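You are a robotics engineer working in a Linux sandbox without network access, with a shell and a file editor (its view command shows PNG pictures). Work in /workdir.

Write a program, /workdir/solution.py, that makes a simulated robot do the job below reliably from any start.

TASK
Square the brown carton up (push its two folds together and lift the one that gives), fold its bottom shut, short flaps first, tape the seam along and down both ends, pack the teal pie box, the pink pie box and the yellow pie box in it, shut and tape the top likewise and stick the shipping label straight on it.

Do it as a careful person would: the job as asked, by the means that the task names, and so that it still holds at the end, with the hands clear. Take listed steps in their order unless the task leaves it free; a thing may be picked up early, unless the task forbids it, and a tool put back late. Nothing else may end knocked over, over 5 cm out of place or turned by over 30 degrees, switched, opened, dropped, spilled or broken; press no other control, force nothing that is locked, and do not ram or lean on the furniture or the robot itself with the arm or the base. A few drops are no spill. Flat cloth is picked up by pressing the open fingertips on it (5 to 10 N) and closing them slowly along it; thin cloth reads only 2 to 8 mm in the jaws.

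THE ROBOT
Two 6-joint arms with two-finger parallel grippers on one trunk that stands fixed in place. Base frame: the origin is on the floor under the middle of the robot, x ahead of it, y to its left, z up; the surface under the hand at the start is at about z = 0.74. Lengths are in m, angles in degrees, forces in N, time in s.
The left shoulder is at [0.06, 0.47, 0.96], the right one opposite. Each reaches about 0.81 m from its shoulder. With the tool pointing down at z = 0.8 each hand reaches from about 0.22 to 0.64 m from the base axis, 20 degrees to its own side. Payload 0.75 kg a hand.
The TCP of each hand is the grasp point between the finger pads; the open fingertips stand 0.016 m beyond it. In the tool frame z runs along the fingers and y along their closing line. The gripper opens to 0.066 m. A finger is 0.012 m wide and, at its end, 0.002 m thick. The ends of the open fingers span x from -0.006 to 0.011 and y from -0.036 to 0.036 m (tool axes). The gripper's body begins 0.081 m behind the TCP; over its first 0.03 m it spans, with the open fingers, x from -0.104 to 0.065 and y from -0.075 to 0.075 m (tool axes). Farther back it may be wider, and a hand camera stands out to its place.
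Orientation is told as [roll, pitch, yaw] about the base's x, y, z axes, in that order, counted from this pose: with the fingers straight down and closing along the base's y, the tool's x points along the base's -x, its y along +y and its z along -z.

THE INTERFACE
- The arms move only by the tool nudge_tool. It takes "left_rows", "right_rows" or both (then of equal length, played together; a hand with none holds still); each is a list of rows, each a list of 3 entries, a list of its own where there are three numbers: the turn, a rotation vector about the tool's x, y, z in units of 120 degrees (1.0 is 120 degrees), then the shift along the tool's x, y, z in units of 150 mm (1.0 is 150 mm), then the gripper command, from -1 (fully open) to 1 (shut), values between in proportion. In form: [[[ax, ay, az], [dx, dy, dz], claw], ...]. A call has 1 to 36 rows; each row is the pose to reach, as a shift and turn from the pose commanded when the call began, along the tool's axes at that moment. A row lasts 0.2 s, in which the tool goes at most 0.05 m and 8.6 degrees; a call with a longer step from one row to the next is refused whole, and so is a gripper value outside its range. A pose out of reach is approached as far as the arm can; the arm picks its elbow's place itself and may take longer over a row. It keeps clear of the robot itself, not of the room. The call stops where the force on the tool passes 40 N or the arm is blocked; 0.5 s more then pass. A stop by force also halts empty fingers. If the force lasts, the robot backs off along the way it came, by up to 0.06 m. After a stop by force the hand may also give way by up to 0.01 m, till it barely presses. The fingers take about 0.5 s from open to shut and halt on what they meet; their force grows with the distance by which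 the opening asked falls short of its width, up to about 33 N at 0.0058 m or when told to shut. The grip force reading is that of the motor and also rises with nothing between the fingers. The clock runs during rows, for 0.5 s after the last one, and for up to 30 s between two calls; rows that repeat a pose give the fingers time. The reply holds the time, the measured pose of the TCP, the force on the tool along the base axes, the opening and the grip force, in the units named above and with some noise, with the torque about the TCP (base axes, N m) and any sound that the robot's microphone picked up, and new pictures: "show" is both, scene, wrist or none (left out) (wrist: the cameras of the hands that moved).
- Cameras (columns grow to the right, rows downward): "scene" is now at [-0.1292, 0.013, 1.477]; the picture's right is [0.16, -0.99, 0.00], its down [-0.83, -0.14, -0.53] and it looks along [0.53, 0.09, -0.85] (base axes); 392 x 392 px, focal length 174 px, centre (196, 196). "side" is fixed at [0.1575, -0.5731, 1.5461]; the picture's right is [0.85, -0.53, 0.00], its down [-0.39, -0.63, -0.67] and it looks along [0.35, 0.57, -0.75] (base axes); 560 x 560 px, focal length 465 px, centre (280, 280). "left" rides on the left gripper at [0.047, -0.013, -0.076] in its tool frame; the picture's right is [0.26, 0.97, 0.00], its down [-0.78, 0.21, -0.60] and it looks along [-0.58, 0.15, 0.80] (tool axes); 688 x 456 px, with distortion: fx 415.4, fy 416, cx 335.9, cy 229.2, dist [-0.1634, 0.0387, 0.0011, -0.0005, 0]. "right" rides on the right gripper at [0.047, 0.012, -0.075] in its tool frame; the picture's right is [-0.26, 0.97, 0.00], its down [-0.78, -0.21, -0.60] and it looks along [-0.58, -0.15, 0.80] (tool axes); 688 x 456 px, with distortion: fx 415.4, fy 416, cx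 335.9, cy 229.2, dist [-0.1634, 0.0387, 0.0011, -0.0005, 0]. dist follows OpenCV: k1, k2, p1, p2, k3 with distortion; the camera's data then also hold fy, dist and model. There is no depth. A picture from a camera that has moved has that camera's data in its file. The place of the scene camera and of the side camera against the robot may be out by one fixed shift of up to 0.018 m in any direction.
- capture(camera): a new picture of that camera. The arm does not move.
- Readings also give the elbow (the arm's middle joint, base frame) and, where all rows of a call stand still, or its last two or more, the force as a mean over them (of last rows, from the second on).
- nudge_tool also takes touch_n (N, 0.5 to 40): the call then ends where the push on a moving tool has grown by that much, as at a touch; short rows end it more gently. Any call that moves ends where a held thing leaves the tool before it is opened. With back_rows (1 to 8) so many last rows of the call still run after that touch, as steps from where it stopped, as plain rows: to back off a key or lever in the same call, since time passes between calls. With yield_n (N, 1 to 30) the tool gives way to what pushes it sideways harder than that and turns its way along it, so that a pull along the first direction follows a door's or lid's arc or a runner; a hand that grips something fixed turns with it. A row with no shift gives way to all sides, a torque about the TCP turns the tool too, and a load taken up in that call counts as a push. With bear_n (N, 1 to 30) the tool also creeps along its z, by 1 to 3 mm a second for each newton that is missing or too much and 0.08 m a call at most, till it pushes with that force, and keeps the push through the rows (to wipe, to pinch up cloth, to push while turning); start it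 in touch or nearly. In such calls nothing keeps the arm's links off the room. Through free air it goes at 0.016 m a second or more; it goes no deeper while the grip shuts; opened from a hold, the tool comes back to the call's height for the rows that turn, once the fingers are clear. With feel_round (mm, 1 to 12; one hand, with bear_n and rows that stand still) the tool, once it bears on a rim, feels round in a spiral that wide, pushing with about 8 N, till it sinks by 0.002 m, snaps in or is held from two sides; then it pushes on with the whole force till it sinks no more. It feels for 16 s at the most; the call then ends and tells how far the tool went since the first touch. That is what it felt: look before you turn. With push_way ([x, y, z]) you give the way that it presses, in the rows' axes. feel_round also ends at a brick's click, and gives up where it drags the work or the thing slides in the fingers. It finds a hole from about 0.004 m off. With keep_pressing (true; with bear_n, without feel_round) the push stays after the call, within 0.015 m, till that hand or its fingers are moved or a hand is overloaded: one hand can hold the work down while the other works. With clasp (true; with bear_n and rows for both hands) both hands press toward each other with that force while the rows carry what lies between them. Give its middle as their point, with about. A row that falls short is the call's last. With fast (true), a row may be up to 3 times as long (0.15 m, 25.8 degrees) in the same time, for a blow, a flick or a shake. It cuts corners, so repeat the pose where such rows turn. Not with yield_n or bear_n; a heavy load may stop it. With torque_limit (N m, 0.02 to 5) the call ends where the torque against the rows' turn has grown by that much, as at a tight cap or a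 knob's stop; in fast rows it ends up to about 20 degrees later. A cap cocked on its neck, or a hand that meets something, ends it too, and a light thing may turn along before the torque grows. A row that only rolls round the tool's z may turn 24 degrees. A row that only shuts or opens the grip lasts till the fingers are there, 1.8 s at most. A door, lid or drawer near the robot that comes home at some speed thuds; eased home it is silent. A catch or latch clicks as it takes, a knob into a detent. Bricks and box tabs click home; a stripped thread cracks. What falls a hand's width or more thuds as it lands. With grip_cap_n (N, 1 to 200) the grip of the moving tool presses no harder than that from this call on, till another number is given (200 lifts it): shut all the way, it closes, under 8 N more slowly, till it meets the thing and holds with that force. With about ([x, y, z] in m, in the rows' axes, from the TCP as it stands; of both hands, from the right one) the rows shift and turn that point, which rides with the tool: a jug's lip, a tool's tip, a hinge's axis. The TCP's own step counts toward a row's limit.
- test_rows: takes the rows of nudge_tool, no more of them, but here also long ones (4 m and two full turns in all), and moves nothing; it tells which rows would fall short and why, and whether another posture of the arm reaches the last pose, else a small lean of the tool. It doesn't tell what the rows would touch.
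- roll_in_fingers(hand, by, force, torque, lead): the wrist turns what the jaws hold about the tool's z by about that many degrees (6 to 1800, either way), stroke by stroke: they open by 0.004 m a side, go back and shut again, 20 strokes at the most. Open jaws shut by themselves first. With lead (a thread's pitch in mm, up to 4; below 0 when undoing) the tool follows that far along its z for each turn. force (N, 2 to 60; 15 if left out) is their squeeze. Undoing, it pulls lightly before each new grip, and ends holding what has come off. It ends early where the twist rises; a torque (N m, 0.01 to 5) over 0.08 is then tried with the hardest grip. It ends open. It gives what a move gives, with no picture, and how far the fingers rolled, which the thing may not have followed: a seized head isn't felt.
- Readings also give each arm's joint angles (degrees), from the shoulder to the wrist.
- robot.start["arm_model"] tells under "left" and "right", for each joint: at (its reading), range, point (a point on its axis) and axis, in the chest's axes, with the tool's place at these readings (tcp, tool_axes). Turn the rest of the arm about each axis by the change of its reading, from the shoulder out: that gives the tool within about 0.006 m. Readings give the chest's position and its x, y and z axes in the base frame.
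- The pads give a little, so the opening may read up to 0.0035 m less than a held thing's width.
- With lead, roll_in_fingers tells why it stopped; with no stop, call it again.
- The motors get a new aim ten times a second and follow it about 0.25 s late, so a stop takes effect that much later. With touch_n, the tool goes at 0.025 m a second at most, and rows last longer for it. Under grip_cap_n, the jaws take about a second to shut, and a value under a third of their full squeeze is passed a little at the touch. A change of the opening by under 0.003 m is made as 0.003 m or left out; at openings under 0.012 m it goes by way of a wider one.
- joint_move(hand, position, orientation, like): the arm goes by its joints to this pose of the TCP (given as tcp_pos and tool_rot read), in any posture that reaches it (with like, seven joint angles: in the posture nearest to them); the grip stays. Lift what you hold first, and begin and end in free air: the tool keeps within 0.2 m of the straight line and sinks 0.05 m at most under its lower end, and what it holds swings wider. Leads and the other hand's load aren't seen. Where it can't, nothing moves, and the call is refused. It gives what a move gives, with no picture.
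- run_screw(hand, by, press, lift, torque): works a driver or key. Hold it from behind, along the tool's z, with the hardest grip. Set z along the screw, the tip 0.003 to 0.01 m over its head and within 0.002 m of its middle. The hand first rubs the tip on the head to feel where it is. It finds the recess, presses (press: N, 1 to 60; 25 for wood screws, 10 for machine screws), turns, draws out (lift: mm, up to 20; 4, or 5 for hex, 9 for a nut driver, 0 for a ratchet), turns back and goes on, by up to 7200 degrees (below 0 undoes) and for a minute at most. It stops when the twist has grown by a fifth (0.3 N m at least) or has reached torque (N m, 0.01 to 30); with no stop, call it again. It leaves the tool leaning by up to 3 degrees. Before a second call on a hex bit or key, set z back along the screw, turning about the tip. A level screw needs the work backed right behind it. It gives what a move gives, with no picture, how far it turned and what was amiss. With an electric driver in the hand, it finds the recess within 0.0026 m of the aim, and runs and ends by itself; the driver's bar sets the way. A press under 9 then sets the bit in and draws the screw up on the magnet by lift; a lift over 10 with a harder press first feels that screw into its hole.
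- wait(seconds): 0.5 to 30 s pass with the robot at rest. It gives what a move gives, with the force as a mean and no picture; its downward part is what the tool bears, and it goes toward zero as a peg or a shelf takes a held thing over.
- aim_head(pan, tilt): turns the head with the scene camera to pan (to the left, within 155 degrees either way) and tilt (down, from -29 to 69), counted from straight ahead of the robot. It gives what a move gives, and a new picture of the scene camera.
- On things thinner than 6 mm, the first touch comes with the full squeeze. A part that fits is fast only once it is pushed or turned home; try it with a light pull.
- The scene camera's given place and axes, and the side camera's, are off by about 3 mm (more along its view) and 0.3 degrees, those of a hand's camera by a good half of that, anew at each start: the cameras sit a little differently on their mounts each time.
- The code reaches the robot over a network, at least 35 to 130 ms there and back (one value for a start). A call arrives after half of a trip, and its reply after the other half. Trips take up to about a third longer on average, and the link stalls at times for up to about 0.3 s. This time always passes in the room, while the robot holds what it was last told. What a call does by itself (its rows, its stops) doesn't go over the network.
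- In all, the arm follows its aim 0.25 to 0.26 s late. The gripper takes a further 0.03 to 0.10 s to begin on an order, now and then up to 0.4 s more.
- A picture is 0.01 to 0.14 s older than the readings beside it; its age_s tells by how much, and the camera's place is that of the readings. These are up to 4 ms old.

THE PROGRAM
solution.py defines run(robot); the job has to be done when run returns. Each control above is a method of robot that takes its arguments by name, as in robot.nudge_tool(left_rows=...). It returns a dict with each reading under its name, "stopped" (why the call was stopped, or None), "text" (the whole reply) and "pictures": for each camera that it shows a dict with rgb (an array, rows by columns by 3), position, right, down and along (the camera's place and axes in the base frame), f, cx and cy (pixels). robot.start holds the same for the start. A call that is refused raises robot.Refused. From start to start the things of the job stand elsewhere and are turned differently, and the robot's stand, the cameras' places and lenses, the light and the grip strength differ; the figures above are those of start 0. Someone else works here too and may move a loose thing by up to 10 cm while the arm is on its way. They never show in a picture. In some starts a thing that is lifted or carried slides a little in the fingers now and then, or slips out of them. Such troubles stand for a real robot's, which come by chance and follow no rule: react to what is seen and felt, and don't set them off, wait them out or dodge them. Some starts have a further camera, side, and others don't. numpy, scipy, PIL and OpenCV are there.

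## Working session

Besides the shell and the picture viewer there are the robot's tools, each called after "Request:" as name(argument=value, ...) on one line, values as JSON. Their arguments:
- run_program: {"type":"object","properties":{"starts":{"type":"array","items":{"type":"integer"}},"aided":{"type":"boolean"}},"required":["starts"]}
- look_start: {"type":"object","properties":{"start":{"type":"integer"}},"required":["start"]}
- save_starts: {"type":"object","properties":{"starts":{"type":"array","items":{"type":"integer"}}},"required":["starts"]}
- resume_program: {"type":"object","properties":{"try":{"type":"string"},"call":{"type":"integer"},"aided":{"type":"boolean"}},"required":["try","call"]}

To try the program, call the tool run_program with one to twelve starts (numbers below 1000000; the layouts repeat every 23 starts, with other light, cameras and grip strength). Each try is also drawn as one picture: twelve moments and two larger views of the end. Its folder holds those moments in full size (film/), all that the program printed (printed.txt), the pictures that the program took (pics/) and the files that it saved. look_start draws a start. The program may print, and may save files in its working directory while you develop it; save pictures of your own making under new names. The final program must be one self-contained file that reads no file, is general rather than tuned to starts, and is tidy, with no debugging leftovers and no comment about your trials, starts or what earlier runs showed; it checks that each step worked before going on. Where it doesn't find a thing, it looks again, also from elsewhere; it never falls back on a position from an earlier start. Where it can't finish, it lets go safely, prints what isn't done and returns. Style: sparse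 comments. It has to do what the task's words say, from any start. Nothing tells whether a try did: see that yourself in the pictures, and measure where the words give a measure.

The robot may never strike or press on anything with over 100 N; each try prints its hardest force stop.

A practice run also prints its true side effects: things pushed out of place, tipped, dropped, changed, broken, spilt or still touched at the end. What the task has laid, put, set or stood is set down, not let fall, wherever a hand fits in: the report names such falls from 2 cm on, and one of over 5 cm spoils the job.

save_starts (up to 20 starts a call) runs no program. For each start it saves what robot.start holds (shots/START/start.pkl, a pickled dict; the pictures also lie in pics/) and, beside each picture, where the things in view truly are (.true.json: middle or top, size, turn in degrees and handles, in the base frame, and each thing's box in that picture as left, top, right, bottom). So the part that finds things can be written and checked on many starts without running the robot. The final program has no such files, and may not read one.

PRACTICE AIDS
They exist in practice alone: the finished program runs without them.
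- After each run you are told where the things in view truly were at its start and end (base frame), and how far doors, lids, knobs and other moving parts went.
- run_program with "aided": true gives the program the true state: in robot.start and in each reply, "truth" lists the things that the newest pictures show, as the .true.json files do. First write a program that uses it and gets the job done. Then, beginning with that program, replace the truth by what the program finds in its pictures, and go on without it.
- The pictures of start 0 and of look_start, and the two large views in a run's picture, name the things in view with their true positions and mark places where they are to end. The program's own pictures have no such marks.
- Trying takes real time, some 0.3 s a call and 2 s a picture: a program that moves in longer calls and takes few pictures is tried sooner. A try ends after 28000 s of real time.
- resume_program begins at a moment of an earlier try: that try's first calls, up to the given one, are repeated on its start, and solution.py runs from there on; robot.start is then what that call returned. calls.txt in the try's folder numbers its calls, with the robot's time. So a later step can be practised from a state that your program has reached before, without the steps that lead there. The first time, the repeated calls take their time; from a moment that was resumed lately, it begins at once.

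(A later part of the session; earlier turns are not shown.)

View /tmp/m.png

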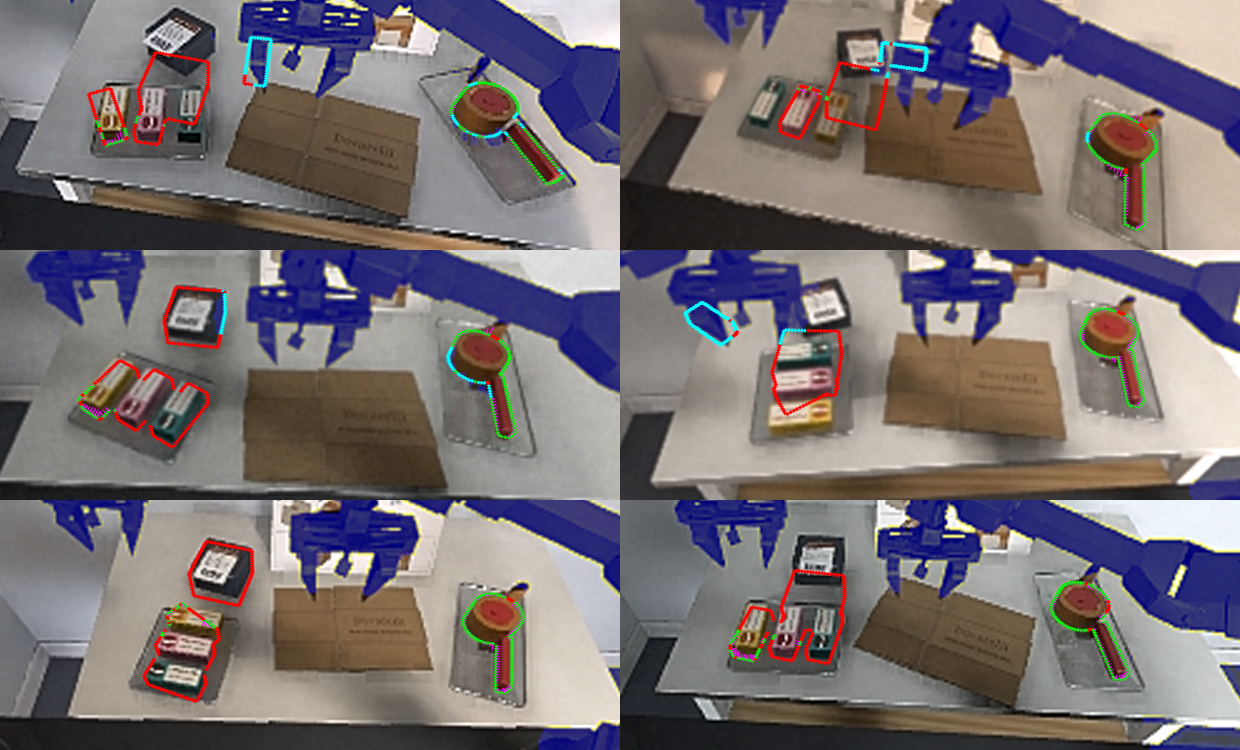

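```bash
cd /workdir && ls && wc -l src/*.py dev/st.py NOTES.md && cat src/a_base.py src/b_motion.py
```

```text
NOTES.md
__pycache__
crop.sh
dev
lg.sh
mk.sh
pic.sh
pics
runs
shots
solution.py
src
start0
x.sh
  199 src/a_base.py
  226 src/b_motion.py
  273 src/c_vision.py
   64 src/d_carton.py
   62 src/e_things.py
  242 dev/st.py
   75 NOTES.md
 1141 total
"""Squares up a flat carton, tapes its bottom, packs three pie boxes, tapes its top and labels it.

Lengths are in metres, forces in newtons, joint angles in radians and all other angles in degrees.
"""
from dataclasses import dataclass, field, replace

import cv2
import numpy as np
from scipy.spatial.transform import Rotation

HANDS = ('left', 'right')
X, Y, Z = np.eye(3)
ZERO = np.zeros(3)
TABLE = 0.74
TIP = 0.017


class Trouble(Exception):
    """A step did not turn out as it should."""


def need(condition, what):
    if not condition:
        raise Trouble(what)


def sin(a):
    return np.sin(np.radians(a))


def cos(a):
    return np.cos(np.radians(a))


def norm(v):
    return float(np.linalg.norm(v))


def unit(v):
    return np.asarray(v, float) / norm(v)


def heading(a):
    return np.array([cos(a), sin(a), 0.0])


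def bearing(v):
    return float(np.degrees(np.arctan2(v[1], v[0])))


def nearest(angle, to, period=360):
    return to + (angle - to + period / 2) % period - period / 2


def rot(vector):
    return cv2.Rodrigues(np.asarray(vector, float))[0]


def rotvec(R):
    return Rotation.from_matrix(R).as_rotvec()


def about(axis, angle):
    return rot(axis * np.radians(angle))


def frame(z, y):
    z = unit(z)
    y = unit(y - z * (y @ z))
    return np.column_stack([np.cross(y, z), y, z])


def from_rpy(angles):
    return Rotation.from_euler('xyz', angles, degrees=True).as_matrix() * [-1, 1, -1]


def to_rpy(R):
    return Rotation.from_matrix(R * [-1, 1, -1]).as_euler('xyz', degrees=True)


def leaning(tilt, toward, across=False, flip=1):
    """Fingers tilted from straight down toward a heading; the jaws close in that plane or across it."""
    d = heading(toward)
    jaws = np.cross(Z, d) if across else d * cos(tilt) + Z * sin(tilt)
    return frame(d * sin(tilt) - Z * cos(tilt), flip * jaws)


@dataclass(frozen=True)
class Aim:
    """Where a hand is to be: TCP, tool axes, opening (None keeps it) and the force it exerts."""
    p: np.ndarray
    R: np.ndarray
    w: float = None
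    F: np.ndarray = field(default_factory=lambda: ZERO)

    def moved(self, by):
        return replace(self, p=self.p + by)

    def up(self, by):
        return self.moved(Z * by)

    def back(self, by):
        return self.moved(-self.R[:, 2] * by)

    def opened(self, w):
        return replace(self, w=w)

    def pushing(self, F=ZERO):
        return replace(self, F=np.asarray(F, float))


def tip(p, R, w=None, F=ZERO, x=0.0, y=0.0):
    """The aim that puts the point (x, y) of the fingertips' plane at p."""
    return Aim(p - R @ [x, y, TIP], R, w, F)


def sweep_of(pose, keys, step=0.02, turn=5):
    """Samples pose(*key) between the keys; pose gives an aim or a tuple of aims."""
    out = []
    for k0, k1 in zip(keys, keys[1:]):
        k0, k1 = np.array(k0, float), np.array(k1, float)
        ends = zip(np.atleast_1d(pose(*k0)), np.atleast_1d(pose(*k1)))
        n = 1 + int(max(max(norm(a.p - b.p) / step, np.degrees(norm(rotvec(a.R.T @ b.R))) / turn) for a, b in ends))
        out += [pose(*k) for k in np.linspace(k0, k1, n + 1)[1:]]
    return out


# ---------------------------------------------------------------- arms

def spin(t):
    c, s = np.cos(t), np.sin(t)
    return np.array([[c, -s, 0], [s, c, 0], [0, 0, 1]])


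def bend(t):
    c, s = np.cos(t), np.sin(t)
    return np.array([[c, 0, s], [0, 1, 0], [-s, 0, c]])


def six(values):
    return np.radians(np.delete(values, 2, axis=0))


class Arm:
    """Kinematics of one six-joint arm."""
    UPPER = np.array([0.05955, 0, 0.3])
    FORE = 0.3
    HAND = 0.1998

    def __init__(self, model, chest):
        self.range = six(model['range'])
        self.sense = np.sign(model['axis'][0][2])
        self.shoulder = np.add(model['point'][1], chest)

    def chain(self, q):
        """TCP, tool axes, elbow and wrist."""
        upper = spin(self.sense * q[0]) @ bend(q[1])
        elbow = self.shoulder + upper @ self.UPPER
        fore = upper @ bend(q[2])
        wrist = elbow + fore[:, 2] * self.FORE
        R = fore @ spin(self.sense * q[3]) @ bend(q[4]) @ spin(self.sense * q[5])
        return wrist + R[:, 2] * self.HAND, R, elbow, wrist

    def pose(self, q):
        return self.chain(q)[:2]

    def axes(self, q):
        """Each joint's axis and a point on it."""
        _, R, elbow, wrist = self.chain(q)
        base = spin(self.sense * q[0])
        fore = base @ bend(q[1] + q[2]) @ spin(self.sense * q[3])
        s = self.sense
        return (np.array([s * Z, base[:, 1], base[:, 1], s * fore[:, 2], fore[:, 1], s * R[:, 2]]),
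                np.array([self.shoulder, self.shoulder, elbow, wrist, wrist, wrist]))

    def solve(self, p, R, near):
        """The joints nearest to near, and their margin to the limits (below 0 when out of reach)."""
        d = p - R[:, 2] * self.HAND - self.shoulder
        upper, crook = norm(self.UPPER), np.arctan2(self.UPPER[0], self.UPPER[2])
        c = (d @ d - upper ** 2 - self.FORE ** 2) / (2 * upper * self.FORE)
        e = np.arccos(np.clip(c, -1, 1))
        waist = np.arctan2(d[1], d[0])
        q2 = np.arctan2(norm(d[:2]), d[2]) - np.arctan2(self.FORE * np.sin(e), upper + self.FORE * np.cos(e)) - crook
        W = (spin(waist) @ bend(q2 + e + crook)).T @ R
        options = []
        for f in (1, -1):
            q4, q5 = np.arctan2(f * W[1, 2], f * W[0, 2]), f * np.arccos(np.clip(W[2, 2], -1, 1))
            V = (spin(q4) @ bend(q5)).T @ W
            q = np.array([waist, q2, e + crook, q4, q5, np.arctan2(V[1, 0], V[0, 0])])
            q[[0, 3, 5]] *= self.sense
            q[[3, 5]] = nearest(q[[3, 5]], near[[3, 5]], 2 * np.pi)
            options.append(q)
        q = min(options, key=lambda q: abs(q - near)[3:].sum())
        return q, min(self.room(q).min(), e if c < 1 else 5 * (1 - c))

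    def room(self, q):
        return np.minimum(q - self.range[:, 0], self.range[:, 1] - q)


class Hand:
    """One arm's state, its calibration and the sag and friction that its commands make up for."""
    STIFFNESS = np.array([50, 143, 166, 30, 37, 20.0])
    SLACK = np.radians([0.16, 0.33, 0.27, 0.13, 0.14, 0.12])

    def __init__(self, name, start):
        self.name = name
        self.arm = Arm(start['arm_model'][name], start['chest position'])
        self.offset, self.mount = np.zeros(6), np.zeros(6)
        self.way, self.bias = np.zeros(6), np.zeros(6)
        self.w, self.F, self.firm = 0.066, ZERO, False
        self.carry()
        self.read(start)
        self.q, self.sent = self.joints, self.told
        picture, (p, R) = start['pictures'][name], self.told
        self.eye = R.T @ (picture['position'] - p)
        self.gaze = R.T @ unit(picture['along'] - 0.18 * np.asarray(picture['down']))

    def carry(self, weight=0.0, centre=ZERO, point=ZERO):
        """Sets the load, its centre and the point that pushes, in tool axes."""
        self.weight, self.centre, self.point = weight, centre, point

    def read(self, reply):
        self.told = np.array(reply[self.name + '_tcp_pos']), from_rpy(reply[self.name + '_tool_rot'])
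        self.reading = six(reply[self.name + '_joint angles'])
        if abs(self.reading[4]) > 0.26:
            self.reading = self.arm.solve(*self.told, self.reading)[0]
        self.width = reply[self.name + '_width']

    @property
    def joints(self):
        return self.reading + self.offset

    @property
    def now(self):
        return Aim(*self.arm.pose(self.joints), self.width)

    @property
    def tip(self):
        return self.now.back(-TIP).p

    @property
    def aim(self):
        return Aim(*self.arm.pose(self.q), self.w, self.F)

    def give(self, q, F):
        """How far the joints give under the arm's uncompensated weight, the load and the force F."""
        p, R, elbow, wrist = self.arm.chain(q)
        axes, points = self.arm.axes(q)
        shoulder = self.arm.shoulder
        loads = [(shoulder + 0.88 * (elbow - shoulder), 3.25 * Z, 2), (elbow + 0.62 * (wrist - elbow), 3.05 * Z, 3),
                 (wrist + 0.45 * (p - wrist), 2.22 * Z, 6), (p + R @ self.point, F, 6),
                 (p + R @ self.centre, self.weight * Z, 6)]
        torque = sum((np.cross(at - points, f) * axes).sum(1) * (np.arange(6) < n) for at, f, n in loads)
        return torque / self.STIFFNESS

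    def excess(self):
        """The force beyond the planned one that explains how far the joints trail."""
        A = np.column_stack([self.give(self.q, e) - self.give(self.q, ZERO) for e in np.eye(3)])
        return np.linalg.lstsq(A / self.SLACK[:, None], (self.q - self.joints) / self.SLACK, rcond=None)[0]

    def order(self):
        """The joint command that brings the arm to rest at self.q."""
        give = self.give(self.q, self.F)
        if self.firm and abs(give[0]) > 0.002:
            self.way[0] = np.sign(give[0])
        return self.q - self.offset + give + 0.95 * (self.SLACK + 0.42 * abs(give)) * self.way + self.bias

    def advance(self, q, w, F):
        self.bias = self.bias * np.exp(-abs(q - self.q).max() / 0.25)
        self.way = np.clip(self.way + (q - self.q) / 0.002, -1, 1)
        self.q, self.w, self.F = q, self.w if w is None else w, F

    def halt(self):
        self.q, self.F = self.joints, ZERO
        self.way, self.bias = np.zeros(6), np.zeros(6)
        self.sent = self.arm.pose(self.reading + self.give(self.q, ZERO))

    def posture(self, aim, then=()):
        """The joints for an aim that are near the present ones and leave room for the aims that follow."""
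        options = []
        for wrist in [(a, b, c) for a in (-1.5, 0, 1.5) for b in (-1, 1) for c in (-2, 0, 2)]:
            q = self.arm.solve(aim.p, aim.R, np.r_[ZERO, wrist])[0]
            if any(np.allclose(q, other) for _, other in options):
                continue
            later, room = q, self.arm.room(q)[3:].min()
            for step in then:
                later = self.arm.solve(step.p, step.R, later)[0]
                room = min(room, self.arm.room(later)[3:].min())
            options.append((abs(q - self.q).sum() + 30 * max(0, 0.4 - room) + 2 * max(0, abs(q[3]) - 1.6), q))
        return min(options, key=lambda option: option[0])[1]

    def reaches(self, aim, margin=0.1):
        return self.arm.solve(aim.p, aim.R, self.posture(aim))[1] > margin

    def viewing(self, target, turn, tilt, roll, distance):
        """The aim from which the camera sees the target; turn counts from the shoulder's line to it."""
        R = leaning(tilt, bearing(target - self.arm.shoulder) + turn, True) @ about(Z, roll)
        return Aim(target - R @ (self.eye + self.gaze * distance), R, 0.066)

    def spheres(self):
        """Centres and radii of balls that cover the arm."""
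        p, R, elbow, wrist = self.arm.chain(self.joints)
        half = self.width / 2
        fingers = [(0, s * (half + y), z, r) for s in (-1, 1)
                   for y, z, r in ((0.002, 0.01, 0.013), (0.005, -0.008, 0.021), (0.01, -0.03, 0.031), (0.013, -0.055, 0.038))]
        body = np.array(fingers + [(0, y, -0.084, 0.036) for y in (-0.06, -0.02, 0.02, 0.06)]
                        + [(0.046, 0, -0.08, 0.04), (-0.06, 0, -0.115, 0.042), (-0.1, 0, -0.115, 0.042)]
                        + [(0, 0, z, 0.055) for z in (-0.12, -0.16, -0.2)])
        links = np.r_[np.linspace(self.arm.shoulder, elbow, 7), np.linspace(elbow, wrist, 9)]
        return np.r_[p + body[:, :3] @ R.T, links], np.r_[body[:, 3], np.full(len(links), 0.06)]


class Mover:
    """Turns aims into rows for the robot."""

    def __init__(self, robot):
        self.robot = robot
        self.hands = {name: Hand(name, robot.start) for name in HANDS}
        self.left, self.right = self.hands['left'], self.hands['right']
        self.heard = ''

    def call(self, control, **arguments):
        try:
            reply = getattr(self.robot, control)(**arguments)
        except self.robot.Refused as refusal:
            raise Trouble('a move was refused: %s' % refusal)
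        for hand in self.hands.values():
            hand.read(reply)
        self.heard += ' '.join(line for line in reply['text'].split('\n') if line.startswith('heard'))
        return reply

    def run(self, paths, **options):
        """Plays lists of (joints, opening, force), one list for each hand that moves."""
        length = max(map(len, paths.values()))
        orders = {}
        for name, path in paths.items():
            hand = self.hands[name]
            orders[name] = [np.r_[hand.arm.solve(*hand.sent, hand.q)[0], hand.w]]
            for item in path + path[-1:] * (length - len(path)):
                hand.advance(*item)
                orders[name].append(np.r_[hand.order(), hand.w])
        rows = [row for i in range(length) for row in self.split({n: o[i:i + 2] for n, o in orders.items()})]
        self.heard = ''
        try:
            for first in range(0, len(rows), 36):
                self.send(rows[first:first + 36], options)
        except Trouble:
            for name in paths:
                self.hands[name].halt()
            raise

    def split(self, steps):
        """Cuts one step of the joints into rows that are short enough."""
        count = 1 + int(max(abs(b - a).max() for a, b in steps.values()) / 0.25)
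        while True:
            poses = {name: [(*self.hands[name].arm.pose(v[:6]), b[6]) for v in np.linspace(a, b, count + 1)]
                     for name, (a, b) in steps.items()}
            if all(norm(u[0] - v[0]) < 0.048 and norm(rotvec(u[1].T @ v[1])) < 0.145
                   for path in poses.values() for u, v in zip(path, path[1:])):
                return [{name: path[i + 1] for name, path in poses.items()} for i in range(count)]
            count += 1

    def send(self, rows, options):
        arguments = {}
        for name in rows[0]:
            p0, R0 = self.hands[name].sent
            arguments[name + '_rows'] = [
                [(np.degrees(rotvec(R0.T @ R)) / 120).tolist(), (R0.T @ (p - p0) / 0.15).tolist(),
                 float(np.clip(1 - w / 0.033, -1, 1))] for p, R, w in (row[name] for row in rows)]
            self.hands[name].sent = rows[-1][name][:2]
        stopped = self.call('nudge_tool', **arguments, **options)['stopped']
        need(not stopped, 'a move was stopped: %s' % stopped)

    def follow(self, options=None, **paths):
        """Plays lists of aims."""
        joints = {}
        for name, path in paths.items():
            arm, q = self.hands[name].arm, self.hands[name].q
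            joints[name] = []
            for aim in path:
                q, margin = arm.solve(aim.p, aim.R, q)
                need(margin > -0.2, 'the %s hand cannot reach its place' % name)
                joints[name].append((q, aim.w, aim.F))
        self.run(joints, **(options or {}))

    def go(self, step=0.035, turn=7, hold=0, options=None, **aims):
        """Straight lines to the aims, with the forces ramped gently."""
        starts = {name: self.hands[name].aim for name in aims}
        count = 1
        for name, b in aims.items():
            a = starts[name]
            count = max(count, norm(b.p - a.p) / step, np.degrees(norm(rotvec(a.R.T @ b.R))) / turn,
                        norm(b.F - a.F) / (2 if norm(b.F) < 7 else 1.2))
        shares = np.r_[np.linspace(0, 1, int(np.ceil(count)) + 1)[1:], np.ones(hold)]
        paths = {}
        for name, b in aims.items():
            a = starts[name]
            w = rotvec(a.R.T @ b.R)
            paths[name] = [Aim(a.p + (b.p - a.p) * k, a.R @ rot(w * k), b.w, a.F + (b.F - a.F) * k) for k in shares]
        self.follow(options, **paths)

    def swing(self, then=None, hold=0, **aims):
        """Moves through free air by the joints; then lists, for each hand, the aims that are to follow."""
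        ends = {name: self.hands[name].posture(aim, (then or {}).get(name, ())) for name, aim in aims.items()}
        count = 2 + int(max(abs(q - self.hands[name].q).max() for name, q in ends.items()) / 0.1)
        self.run({name: [(v, aims[name].w, ZERO) for v in [*np.linspace(self.hands[name].q, q, count + 1)[1:], *[q] * hold]]
                  for name, q in ends.items()})

    def settle(self, *names, within=0.0015, tries=3):
        """Corrects what friction has left of a free move."""
        for _ in range(tries):
            off = [self.hands[n] for n in names if norm(self.hands[n].now.p - self.hands[n].aim.p) > within]
            if not off:
                return
            for hand in off:
                error = hand.q - hand.joints
                large = abs(error) > 0.0015
                hand.bias = hand.bias + error * large * (hand.way * np.sign(error) > 0.9)
                hand.way = np.where(large, np.sign(error), hand.way)
            self.run({hand.name: [(hand.q, hand.w, hand.F)] * 2 for hand in off})

    def grip(self, name, w, hold=2, **options):
        self.go(hold=hold, options=options, **{name: self.hands[name].aim.opened(w)})
```

```bash
cd /workdir && cat src/c_vision.py src/d_carton.py src/e_things.py dev/lib.py
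```

```text
# ---------------------------------------------------------------- pictures

@dataclass(frozen=True)
class Tint:
    """A mix of the balanced colours, plus a base, and the share of the brightness from which it counts."""
    mix: tuple
    share: float
    base: float = 0.0


BROWN = Tint((1, 0, -1), 0.08)
RED = Tint((1, -0.5, -0.5), 0.17)
DARK = Tint((-1, -1, -1), 0.1, 1.6)
WHITE = Tint((1, 1, 1), 0.15, -1.5)
PIE_TINTS = {'teal': Tint((-1, 0.5, 0.5), 0.07), 'pink': Tint((0.5, -1, 0.5), 0.04), 'yellow': Tint((0.2, 0.8, -1), 0.15)}


class View:
    """One picture and its camera."""

    def __init__(self, name, picture):
        self.name = name
        self.rgb = picture['rgb']
        u, _, vt = np.linalg.svd(np.column_stack([picture['right'], picture['down'], picture['along']]))
        self.told = self.p, self.R = np.array(picture['position'], float), u @ vt
        self.f = np.array([picture['f'], picture.get('fy', picture['f'])])
        self.middle = np.array([picture['cx'], picture['cy']]) - 0.5
        self.lens = np.zeros(5) if picture.get('dist') is None else np.array(picture['dist'], float)
        self.size = np.array(self.rgb.shape[1::-1])
        self.hidden = np.zeros(self.rgb.shape[:2], np.float32)
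        self.blur = 2.0 if name == 'scene' else 3.0
        self.reading = None

    def place(self, mount, arm=None, offset=None):
        """Corrects the camera's pose for its mount and, on a hand, for the joints' offsets."""
        p, R = self.told
        if arm is not None:
            (p0, R0), (p1, R1) = arm.pose(self.reading), arm.pose(self.reading + offset)
            p, R = p1 + R1 @ R0.T @ (p - p0), R1 @ R0.T @ R
        self.p, self.R = p + R @ mount[:3], R @ rot(mount[3:])

    def distort(self, xy):
        k1, k2, p1, p2, k3 = self.lens
        x, y = xy[..., :1], xy[..., 1:]
        r2 = np.minimum(x * x + y * y, 2.0)
        skew = np.concatenate([2 * p1 * x * y + p2 * (r2 + 2 * x * x), p1 * (r2 + 2 * y * y) + 2 * p2 * x * y], -1)
        return (xy * (1 + r2 * (k1 + r2 * (k2 + r2 * k3))) + skew) * self.f + self.middle

    def depth(self, points):
        return (points - self.p) @ self.R[:, 2]

    def flat(self, points):
        local = (points - self.p) @ self.R
        return local[..., :2] / np.maximum(local[..., 2:], 1e-3)

    def pixel(self, points):
        return self.distort(self.flat(points))

    def on(self, pixels, z):
        """Where the pixels' rays meet the level z."""
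        pixels = np.asarray(pixels, float)
        xy = (pixels - self.middle) / self.f
        for _ in range(10):
            xy = xy + (pixels - self.distort(xy)) / self.f
        rays = np.concatenate([xy, np.ones_like(xy[..., :1])], -1) @ self.R.T
        return self.p + rays * ((z - self.p[2]) / rays[..., 2:])

    def inside(self, pixels, margin=2):
        return ((pixels > margin) & (pixels < self.size - 1 - margin)).all(-1)

    def table_colours(self):
        pixels = self.pixel(grid(0.33, 0.66, -0.5, 0.35, 0.01) + Z * TABLE).reshape(-1, 2)
        pixels = pixels[self.inside(pixels)].astype(int)
        return self.rgb[pixels[:, 1], pixels[:, 0]]

    def balance(self, white, centres, radii):
        """Scales the table's colour to one and hides what is dark where the arms' balls are."""
        self.colour = cv2.GaussianBlur(self.rgb.astype(np.float32), (0, 0), 0.25 * self.blur) / np.float32(white)
        self.light = self.colour.sum(-1) + 0.1
        arms = self.discs(centres, radii) & (self.light < 1.6) & (self.share(BROWN) < BROWN.share)
        size = int(2 * self.blur - 1)
        self.hidden = cv2.dilate(arms.astype(np.uint8), np.ones((size, size), np.uint8)).astype(np.float32)

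    def discs(self, centres, radii):
        mask = np.zeros(self.hidden.shape, np.uint8)
        for xy, depth, radius in zip(self.flat(centres), self.depth(centres), radii):
            if depth > 0.02 and xy @ xy < 4:
                size = self.f[0] * radius / depth * np.sqrt(1 + xy @ xy)
                cv2.circle(mask, tuple(int(v) for v in self.distort(xy)), int(size + 2), 1, -1)
        return mask > 0

    def signal(self, tint):
        return self.colour @ np.float32(tint.mix) + tint.base

    def share(self, tint):
        return self.signal(tint) / self.light

    def silhouette(self, parts, scale=1):
        mask = np.zeros(self.size[::-1] * scale, np.uint8)
        for part in parts:
            pixels = ((self.pixel(part) + 0.5) * scale - 0.5) * 16
            cv2.fillConvexPoly(mask, cv2.convexHull(pixels.clip(-1e6, 1e6).astype(np.int32)), 1, shift=4)
        return mask

    def outline(self, parts):
        """Points on the outline of convex parts, as (corner, corner, share), with outward normals in pixels."""
        corners = np.concatenate(parts)
        xy = self.flat(corners) * self.f[0]
        samples, hulls, first = [], [], 0
        for part in parts:
            i = first + cv2.convexHull(xy[first:first + len(part)].astype(np.float32), returnPoints=False)[:, 0]
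            j = np.roll(i, -1)
            normals = (xy[j] - xy[i])[:, ::-1] * [1, -1]
            normals /= np.linalg.norm(normals, axis=1, keepdims=True) + 1e-9
            hulls.append((normals, (normals * xy[i]).sum(1)))
            for a, b, normal in zip(i, j, normals):
                count = int(norm(corners[a] - corners[b]) / 0.007 + 0.4)
                samples += [(a, b, (k + 0.5) / count, *normal) for k in range(count)]
            first += len(part)
        samples = np.array(samples)
        spots, normals = samples[:, :3], samples[:, 3:]
        at = self.flat(spot_points(corners, spots)) * self.f[0]

        def covered(by):
            return np.any([((at + normals * by) @ n.T < d).all(1) for n, d in hulls], axis=0)

        keep = covered(-self.blur) & ~covered(0.7) & ~covered(1.5 * self.blur) & (abs(at) < 1.2 * self.f[0]).all(1)
        keep &= self.inside(self.distort(at / self.f[0]), 2 * self.blur)
        along = normals[:, ::-1] * [-1, 1]
        along = self.distort((at + along) / self.f[0]) - self.distort(at / self.f[0])
        normals = along[:, ::-1] * [1, -1] / np.linalg.norm(along, axis=1, keepdims=True)
        return spots[keep], normals[keep]

    def edges(self, pixels, normals, span, tint):
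        """Looks along the normals for where the tint ends: the pixels found, which were found, which could be."""
        half = int(2 * max(self.blur, span / 5))
        steps = np.arange(-int(2 * span) - half, int(2 * span) + half + 1) / 2
        lines = pixels[:, None] + normals[:, None] * steps[:, None]
        signal, light = sample(self.signal(tint), lines), sample(self.light, lines)
        blind = (sample(self.hidden, lines) > 0.3) | ~self.inside(lines)

        def sides(values):
            total = np.cumsum(values, 1)
            mean = (total[:, half:] - total[:, :-half]) / half
            return mean[:, :-half] - values[:, half:-half] / half + values[:, :-2 * half] / half, mean[:, half:]

        (s_in, s_out), (l_in, l_out), unseen = sides(signal), sides(light), sum(sides(blind * 1.0)) > 1e-6
        inner, outer = s_in / l_in / tint.share, s_out / l_out / tint.share
        score = (np.minimum(inner, 2) - outer.clip(0)) * (inner > 1) * (outer < 0.6 * inner) * ~unseen
        best = (score * (1 - 0.3 * (steps[half:-half] / span) ** 2)).argmax(1)
        rows = np.arange(len(pixels))
        fall = (signal[:, :-1] - signal[:, 1:]).clip(0) ** 2 + 1e-12
        middles, at = steps[:-1] + 0.25, steps[half:-half][best]
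        for width in (half / 2, self.blur / 2):
            weight = fall * np.exp(-0.5 * ((middles - at[:, None]) / width) ** 2) + 1e-30
            at = weight @ middles / weight.sum(1)
        return pixels + normals * at[:, None], score[rows, best] > 0.5, ~unseen[:, unseen.shape[1] // 2]


def grid(x0, x1, y0, y1, step):
    x, y = np.meshgrid(np.arange(x0, x1, step), np.arange(y0, y1, step), indexing='ij')
    return np.stack([x, y, 0 * x], -1)


def sample(image, pixels):
    pixels = pixels.astype(np.float32)
    return cv2.remap(image, pixels[..., 0], pixels[..., 1], cv2.INTER_LINEAR, borderMode=cv2.BORDER_REPLICATE)


def spot_points(corners, spots):
    a, b = corners[spots[:, 0].astype(int)], corners[spots[:, 1].astype(int)]
    return a + (b - a) * spots[:, 2:]


def block(origin, axes, *spans):
    return origin + np.array([(a, b, c) for a in spans[0] for b in spans[1] for c in spans[2]]) @ np.array(axes)


def table_white(views):
    colours = np.concatenate([view.table_colours() for view in views]).astype(float)
    blue = colours[:, 2]
    return np.median(colours[(blue >= np.percentile(blue, 75)) & (blue <= np.percentile(blue, 95))], axis=0)


@dataclass
class Fit:
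    values: np.ndarray
    doubt: np.ndarray
    match: float
    count: int


def fit(shape, guess, spread, views, tint, reaches=(0.02, 0.01, 0.005, 0.003), wobble=0.001):
    """Fits the parameters of shape(values), a list of convex parts, to the tint's edges in the views.

    reaches: how far to look for an edge, round by round. wobble: how far a camera's place may be off.
    """
    guess, spread, n = np.array(guess, float), np.array(spread, float), len(guess)
    x = np.zeros(n + 2 * len(views))
    hessian, match, count = np.eye(len(x)), 0.0, 0
    for reach in reaches:
        parts, found, expected = shape(guess + x[:n] * spread), [], 0
        for k, view in enumerate(views):
            corners = np.concatenate(parts)
            if view.depth(corners).min() < 0.02:
                continue
            spots, normals = view.outline(parts)
            if len(spots) < 4:
                continue
            points = spot_points(corners, spots)
            scale = view.f[0] / np.median(view.depth(points))
            span = float(np.clip(reach * scale, 2, 90))
            shift = x[n + 2 * k:n + 2 * k + 2] * wobble * scale
            pixels, good, open_ = view.edges(view.pixel(points) + shift, normals, span, tint)
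            expected += (good | open_).sum()
            if good.any():
                found.append((k, view, spots[good], normals[good], pixels[good], scale, max(0.6, span / 6)))
        if not found:
            return Fit(guess, spread, 0.0, 0)

        def misses(x):
            corners = np.concatenate(shape(guess + x[:n] * spread))
            return np.concatenate([
                ((view.pixel(spot_points(corners, spots)) + x[n + 2 * k:n + 2 * k + 2] * wobble * scale - pixels)
                 * normals).sum(1) / noise for k, view, spots, normals, pixels, scale, noise in found])

        worth = np.concatenate([np.full(len(f[2]), min(1, 30 / len(f[2]))) for f in found])
        for _ in range(2):
            miss = misses(x)
            J = np.column_stack([(misses(x + 1e-3 * e) - miss) / 1e-3 for e in np.eye(len(x))])
            step = np.zeros(len(x))
            for tolerance in (8, 4, 2, 1.5, 1.5):
                weighted = J.T * (worth / (1 + ((miss + J @ step) / tolerance) ** 2))
                hessian = weighted @ J + np.eye(len(x))
                step = -np.linalg.solve(hessian, weighted @ miss + x)
            x = x + step
        count = int((abs(misses(x)) < 2).sum())
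        match = count / max(expected, 1)
    return Fit(guess + x[:n] * spread, np.sqrt(np.diag(np.linalg.inv(hessian)))[:n] * spread, match, count)


def evidence(view, tint, fill=0.0):
    """+1 where the tint shows, -1 where it doesn't and 0 where nothing can be told; fill closes gaps."""
    votes = np.clip(2 * view.share(tint) / tint.share - 2, -1, 1) * (1 - view.hidden)
    size = int(fill * view.f[0] * view.R[2, 2] / (TABLE - view.p[2])) // 2 * 2 + 1
    return cv2.morphologyEx(votes, cv2.MORPH_CLOSE, np.ones((max(size, 1),) * 2, np.uint8))


def search(view, votes, shape, places, reach):
    """Slides shape(x, y, ...) over the votes from each of the places; returns the best score (to 1) and place."""
    results = []
    for place in places:
        place = np.array(place, float)
        for limit in (reach, 0.02):
            parts = shape(place)
            mask = view.silhouette(parts, 2)
            mask = cv2.resize(mask.astype(np.float32), tuple(view.size), interpolation=cv2.INTER_AREA)
            mask = 1.6 * mask - 0.6 * cv2.dilate(mask, np.ones((5, 5), np.uint8))
            x, y, w, h = cv2.boundingRect((mask != 0).astype(np.uint8))
            if w * h == 0:
                break
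            centre = np.concatenate(parts).mean(0)
            m = int(limit * view.f[0] / view.depth(centre)) + 1
            padded = cv2.copyMakeBorder(votes, m, m, m, m, cv2.BORDER_CONSTANT, value=0)
            scores = cv2.matchTemplate(padded[y:y + h + 2 * m, x:x + w + 2 * m], mask[y:y + h, x:x + w], cv2.TM_CCORR)
            _, score, _, shift = cv2.minMaxLoc(scores)
            place[:2] += (view.on(view.pixel(centre) + shift - m, centre[2]) - centre)[:2]
        else:
            results.append((score, abs(mask).sum(), place))
    score, most, place = max(results, key=lambda result: result[0], default=(0, 1, np.array(places[0], float)))
    return score / most, place


# ---------------------------------------------------------------- the carton's shape

LONG, SHORT, HEIGHT, BOARD, FLAP = 0.21, 0.15, 0.101, 0.0034, 0.076
FAR, NEAR, LEFT, RIGHT = range(4)


def carton_parts(centre, a, b, corner, upper, lower):
    """Walls and flaps. a runs along the long walls, b across; upper and lower are the flaps' angles."""
    c = np.cross(a, b)
    slant = a * cos(corner) + b * sin(corner)
    out = a * sin(corner) - b * cos(corner)
    sides = [(-slant * SHORT / 2, a, -b, LONG, 0), (slant * SHORT / 2, a, b, LONG, 0),
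             (a * LONG / 2, slant, out, SHORT, 0.004), (-a * LONG / 2, slant, -out, SHORT, 0.004)]
    parts = []
    for i, (middle, along, normal, width, short) in enumerate(sides):
        edge = HEIGHT / 2 - short
        parts.append(block(centre + middle, (along, c, normal), (-width / 2, width / 2), (-edge, edge), (0, BOARD)))
        for end, angle in ((c, upper[i]), (-c, lower[i])):
            axes = along, end * cos(angle) - normal * sin(angle), normal * cos(angle) + end * sin(angle)
            thick = np.interp(angle, (0, 90), (0, -BOARD / 2)) + np.array([0, BOARD])
            parts.append(block(centre + middle + end * edge, axes, (0.003 - width / 2, width / 2 - 0.003), (0, FLAP), thick))
    return parts


class Lying:
    """The carton on one long wall: that wall's middle, its heading, and the corner's angle (2 when flat)."""

    def __init__(self, x, y, yaw, corner):
        self.values = self.x, self.y, self.yaw, self.corner = x, y, yaw, corner
        self.along, self.away = heading(yaw), heading(yaw + 90)
        self.axes = about(Z, yaw + 90)

    def at(self, away, along, height):
        """A point measured from the middle of the lower left fold."""
        return np.array([self.x, self.y, TABLE]) + self.away * away + self.along * (along - LONG / 2) + Z * height

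    def parts(self):
        centre = self.at(0, LONG / 2 + SHORT / 2 * cos(self.corner), BOARD + SHORT / 2 * sin(self.corner))
        return carton_parts(centre, self.along, Z, self.corner, [0] * 4, [0] * 4)


class Standing:
    """The carton on end: the middle and heading of its upper opening, its corner's angle and its upper flaps."""

    def __init__(self, x, y, yaw, corner, *flaps, inverted):
        self.values = (x, y, yaw, corner, *flaps)
        self.x, self.y, self.yaw, self.corner, self.flaps, self.inverted = x, y, yaw, corner, flaps, inverted
        self.a, self.far = heading(yaw), heading(yaw - 90)
        self.top = np.array([x, y, TABLE + HEIGHT + (FLAP if inverted else BOARD / 2)])

    def at(self, along, far=0.0, height=0.0):
        return self.top + self.a * along + self.far * far + Z * height

    def with_pose(self, x, y, yaw):
        return Standing(x, y, yaw, self.corner, *self.flaps, inverted=self.inverted)

    def with_flaps(self, *flaps):
        return Standing(*self.values[:4], *flaps, inverted=self.inverted)

    def parts(self):
        return carton_parts(self.at(0, 0, -HEIGHT / 2), self.a, -self.far, self.corner, self.flaps,
                            [0 if self.inverted else 90] * 4)


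# ---------------------------------------------------------------- the other things

GUN_LEVEL, PIE_LEVEL, LABEL_LEVEL = TABLE + 0.033, TABLE + 0.022, TABLE + 0.075
LABEL_LENGTH, LABEL_BAND = 0.114, 0.014


def level(yaw):
    return heading(yaw), heading(yaw + 90), Z


def gun_parts(roller, axes):
    """Roll and handle. From the roller's middle the axes run forward, toward the roll and along the roller."""
    ring = [(0.0545 * cos(a) - 0.1045, 0.0545 * sin(a) + 0.06, z) for a in range(0, 360, 20) for z in (-0.025, 0.024)]
    bar = [(u, 0.033 + w * s, z * t) for u in (-0.2945, -0.1645) for w, z in ((0.011, 0.01), (0.007, 0.014))
           for s in (-1, 1) for t in (-1, 1)]
    return [roller + np.array(points) @ np.array(axes) for points in (ring, bar)]


def lying_gun(values):
    return gun_parts(np.r_[values[:2], GUN_LEVEL], level(values[2]))


def pie_parts(values):
    z = values[3] if len(values) > 3 else PIE_LEVEL
    return [block(np.r_[values[:2], z], level(values[2]), (-0.059, 0.059), (-0.024, 0.024), (-0.018, 0.018))]


def feeder_parts(values):
    return [block(np.r_[values[:2], TABLE], level(values[2]), (-0.059, 0.059), (-0.06, 0.06), (0, 0.073))]


def label_parts(values):
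    """The label's white part, from the middle of its free edge."""
    return [block(np.r_[values[:2], LABEL_LEVEL], level(values[2]), (0, LABEL_LENGTH - LABEL_BAND), (-0.038, 0.038), (0,))]


def area(view, x0, x1, y0, y1, height):
    """The pixels that show a piece of the table and what stands on it."""
    return view.silhouette([block(Z * TABLE, np.eye(3), (x0, x1), (y0, y1), (0, height))])


def find(view, shape, tint, region, yaws, fill=0.0, height=0.04):
    """Searches a region (x0, x1, y0, y1) of the table for a shape; returns its score and (x, y, yaw)."""
    x0, x1, y0, y1 = region
    votes = np.where(area(view, *region, height), evidence(view, tint, fill), -1).astype(np.float32)
    middle = (x0 + x1) / 2, (y0 + y1) / 2
    score, place = search(view, votes, shape, [(*middle, yaw) for yaw in yaws], max(x1 - x0, y1 - y0) / 2)
    if score > 0:
        score, place = search(view, votes, shape, [(*place[:2], yaw) for yaw in yaws], 0.02)
    return score, place


def table_edge(view):
    """Where the table begins, ahead of the robot."""
    points = grid(0.15, 0.42, -0.55, 0.3, 0.004) + Z * TABLE
    pixels = view.pixel(points)
    plain = (abs(sample(view.share(BROWN), pixels)) < 0.05) & (sample(view.light, pixels) > 1.9)
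    rows = plain.mean(1)
    steps = [rows[i:i + 4].min() - rows[i - 4:i].min() for i in range(4, len(rows) - 4)]
    return points[4 + int(np.argmax(steps)), 0, 0]


import sys,glob,pickle,os,time
sys.path.insert(0,'/workdir/dev'); from truths import truths
for _f in sorted(glob.glob('/workdir/src/*.py')): exec(compile(open(_f).read(),_f,'exec'))
np.set_printoptions(precision=4,suppress=True,linewidth=200)
def shot(s):
    st=pickle.load(open('/workdir/shots/%d/start.pkl'%s,'rb')); hs=[Hand(h,st) for h in HANDS]; v=View('scene',st['pictures']['scene'])
    sp=[h.spheres() for h in hs]; v.balance(table_white([v]),np.concatenate([a for a,_ in sp]),np.concatenate([r for _,r in sp])); return st,v
def draw(v,parts=None,tint=BROWN,k=1,span=None,crop=None,gain=1.2):
    im=np.clip(v.rgb[...,::-1]*gain,0,255).astype(np.uint8); im[v.hidden>0.5,0]=120
    im=cv2.resize(im,None,fx=k,fy=k,interpolation=cv2.INTER_CUBIC); P=lambda p:tuple(int(round(((c+0.5)*k-0.5)*16)) for c in p)
    if parts is not None and v.depth(np.concatenate(parts)).min()>0.02:
        sp,n=v.outline(parts)
        if len(sp):
            px=v.pixel(spot_points(np.concatenate(parts),sp)); m,g,o=v.edges(px,n,span or v.blur*1.5,tint)
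            for a,b,c,d in zip(px,m,g,o):
                cv2.circle(im,P(a),20,(0,255,0) if c else (0,0,255) if d else (255,255,0),-1,cv2.LINE_AA,4)
                if c: cv2.line(im,P(a),P(b),(255,0,255),1,cv2.LINE_AA,4)
    if crop is not None:
        c=v.pixel(crop[0]); x,y=int(c[0]*k),int(c[1]*k); w,h=crop[1]; im=cv2.copyMakeBorder(im,h,h,w,w,0)[y+h//2:y+h//2+h,x+w//2:x+w//2+w]
    return im
def sheet(I,cols,f='/tmp/m.png',names=None):
    h=max(i.shape[0] for i in I); w=max(i.shape[1] for i in I); I=[cv2.copyMakeBorder(i,0,h-i.shape[0],0,w-i.shape[1],0) for i in I]
    for i,n in zip(I,names or []): cv2.putText(i,str(n),(3,14),0,.5,(0,255,255))
    I+=[I[0]*0]*(-len(I)%cols); cv2.imwrite(f,np.vstack([np.hstack(I[k:k+cols]) for k in range(0,len(I),cols)]))
```

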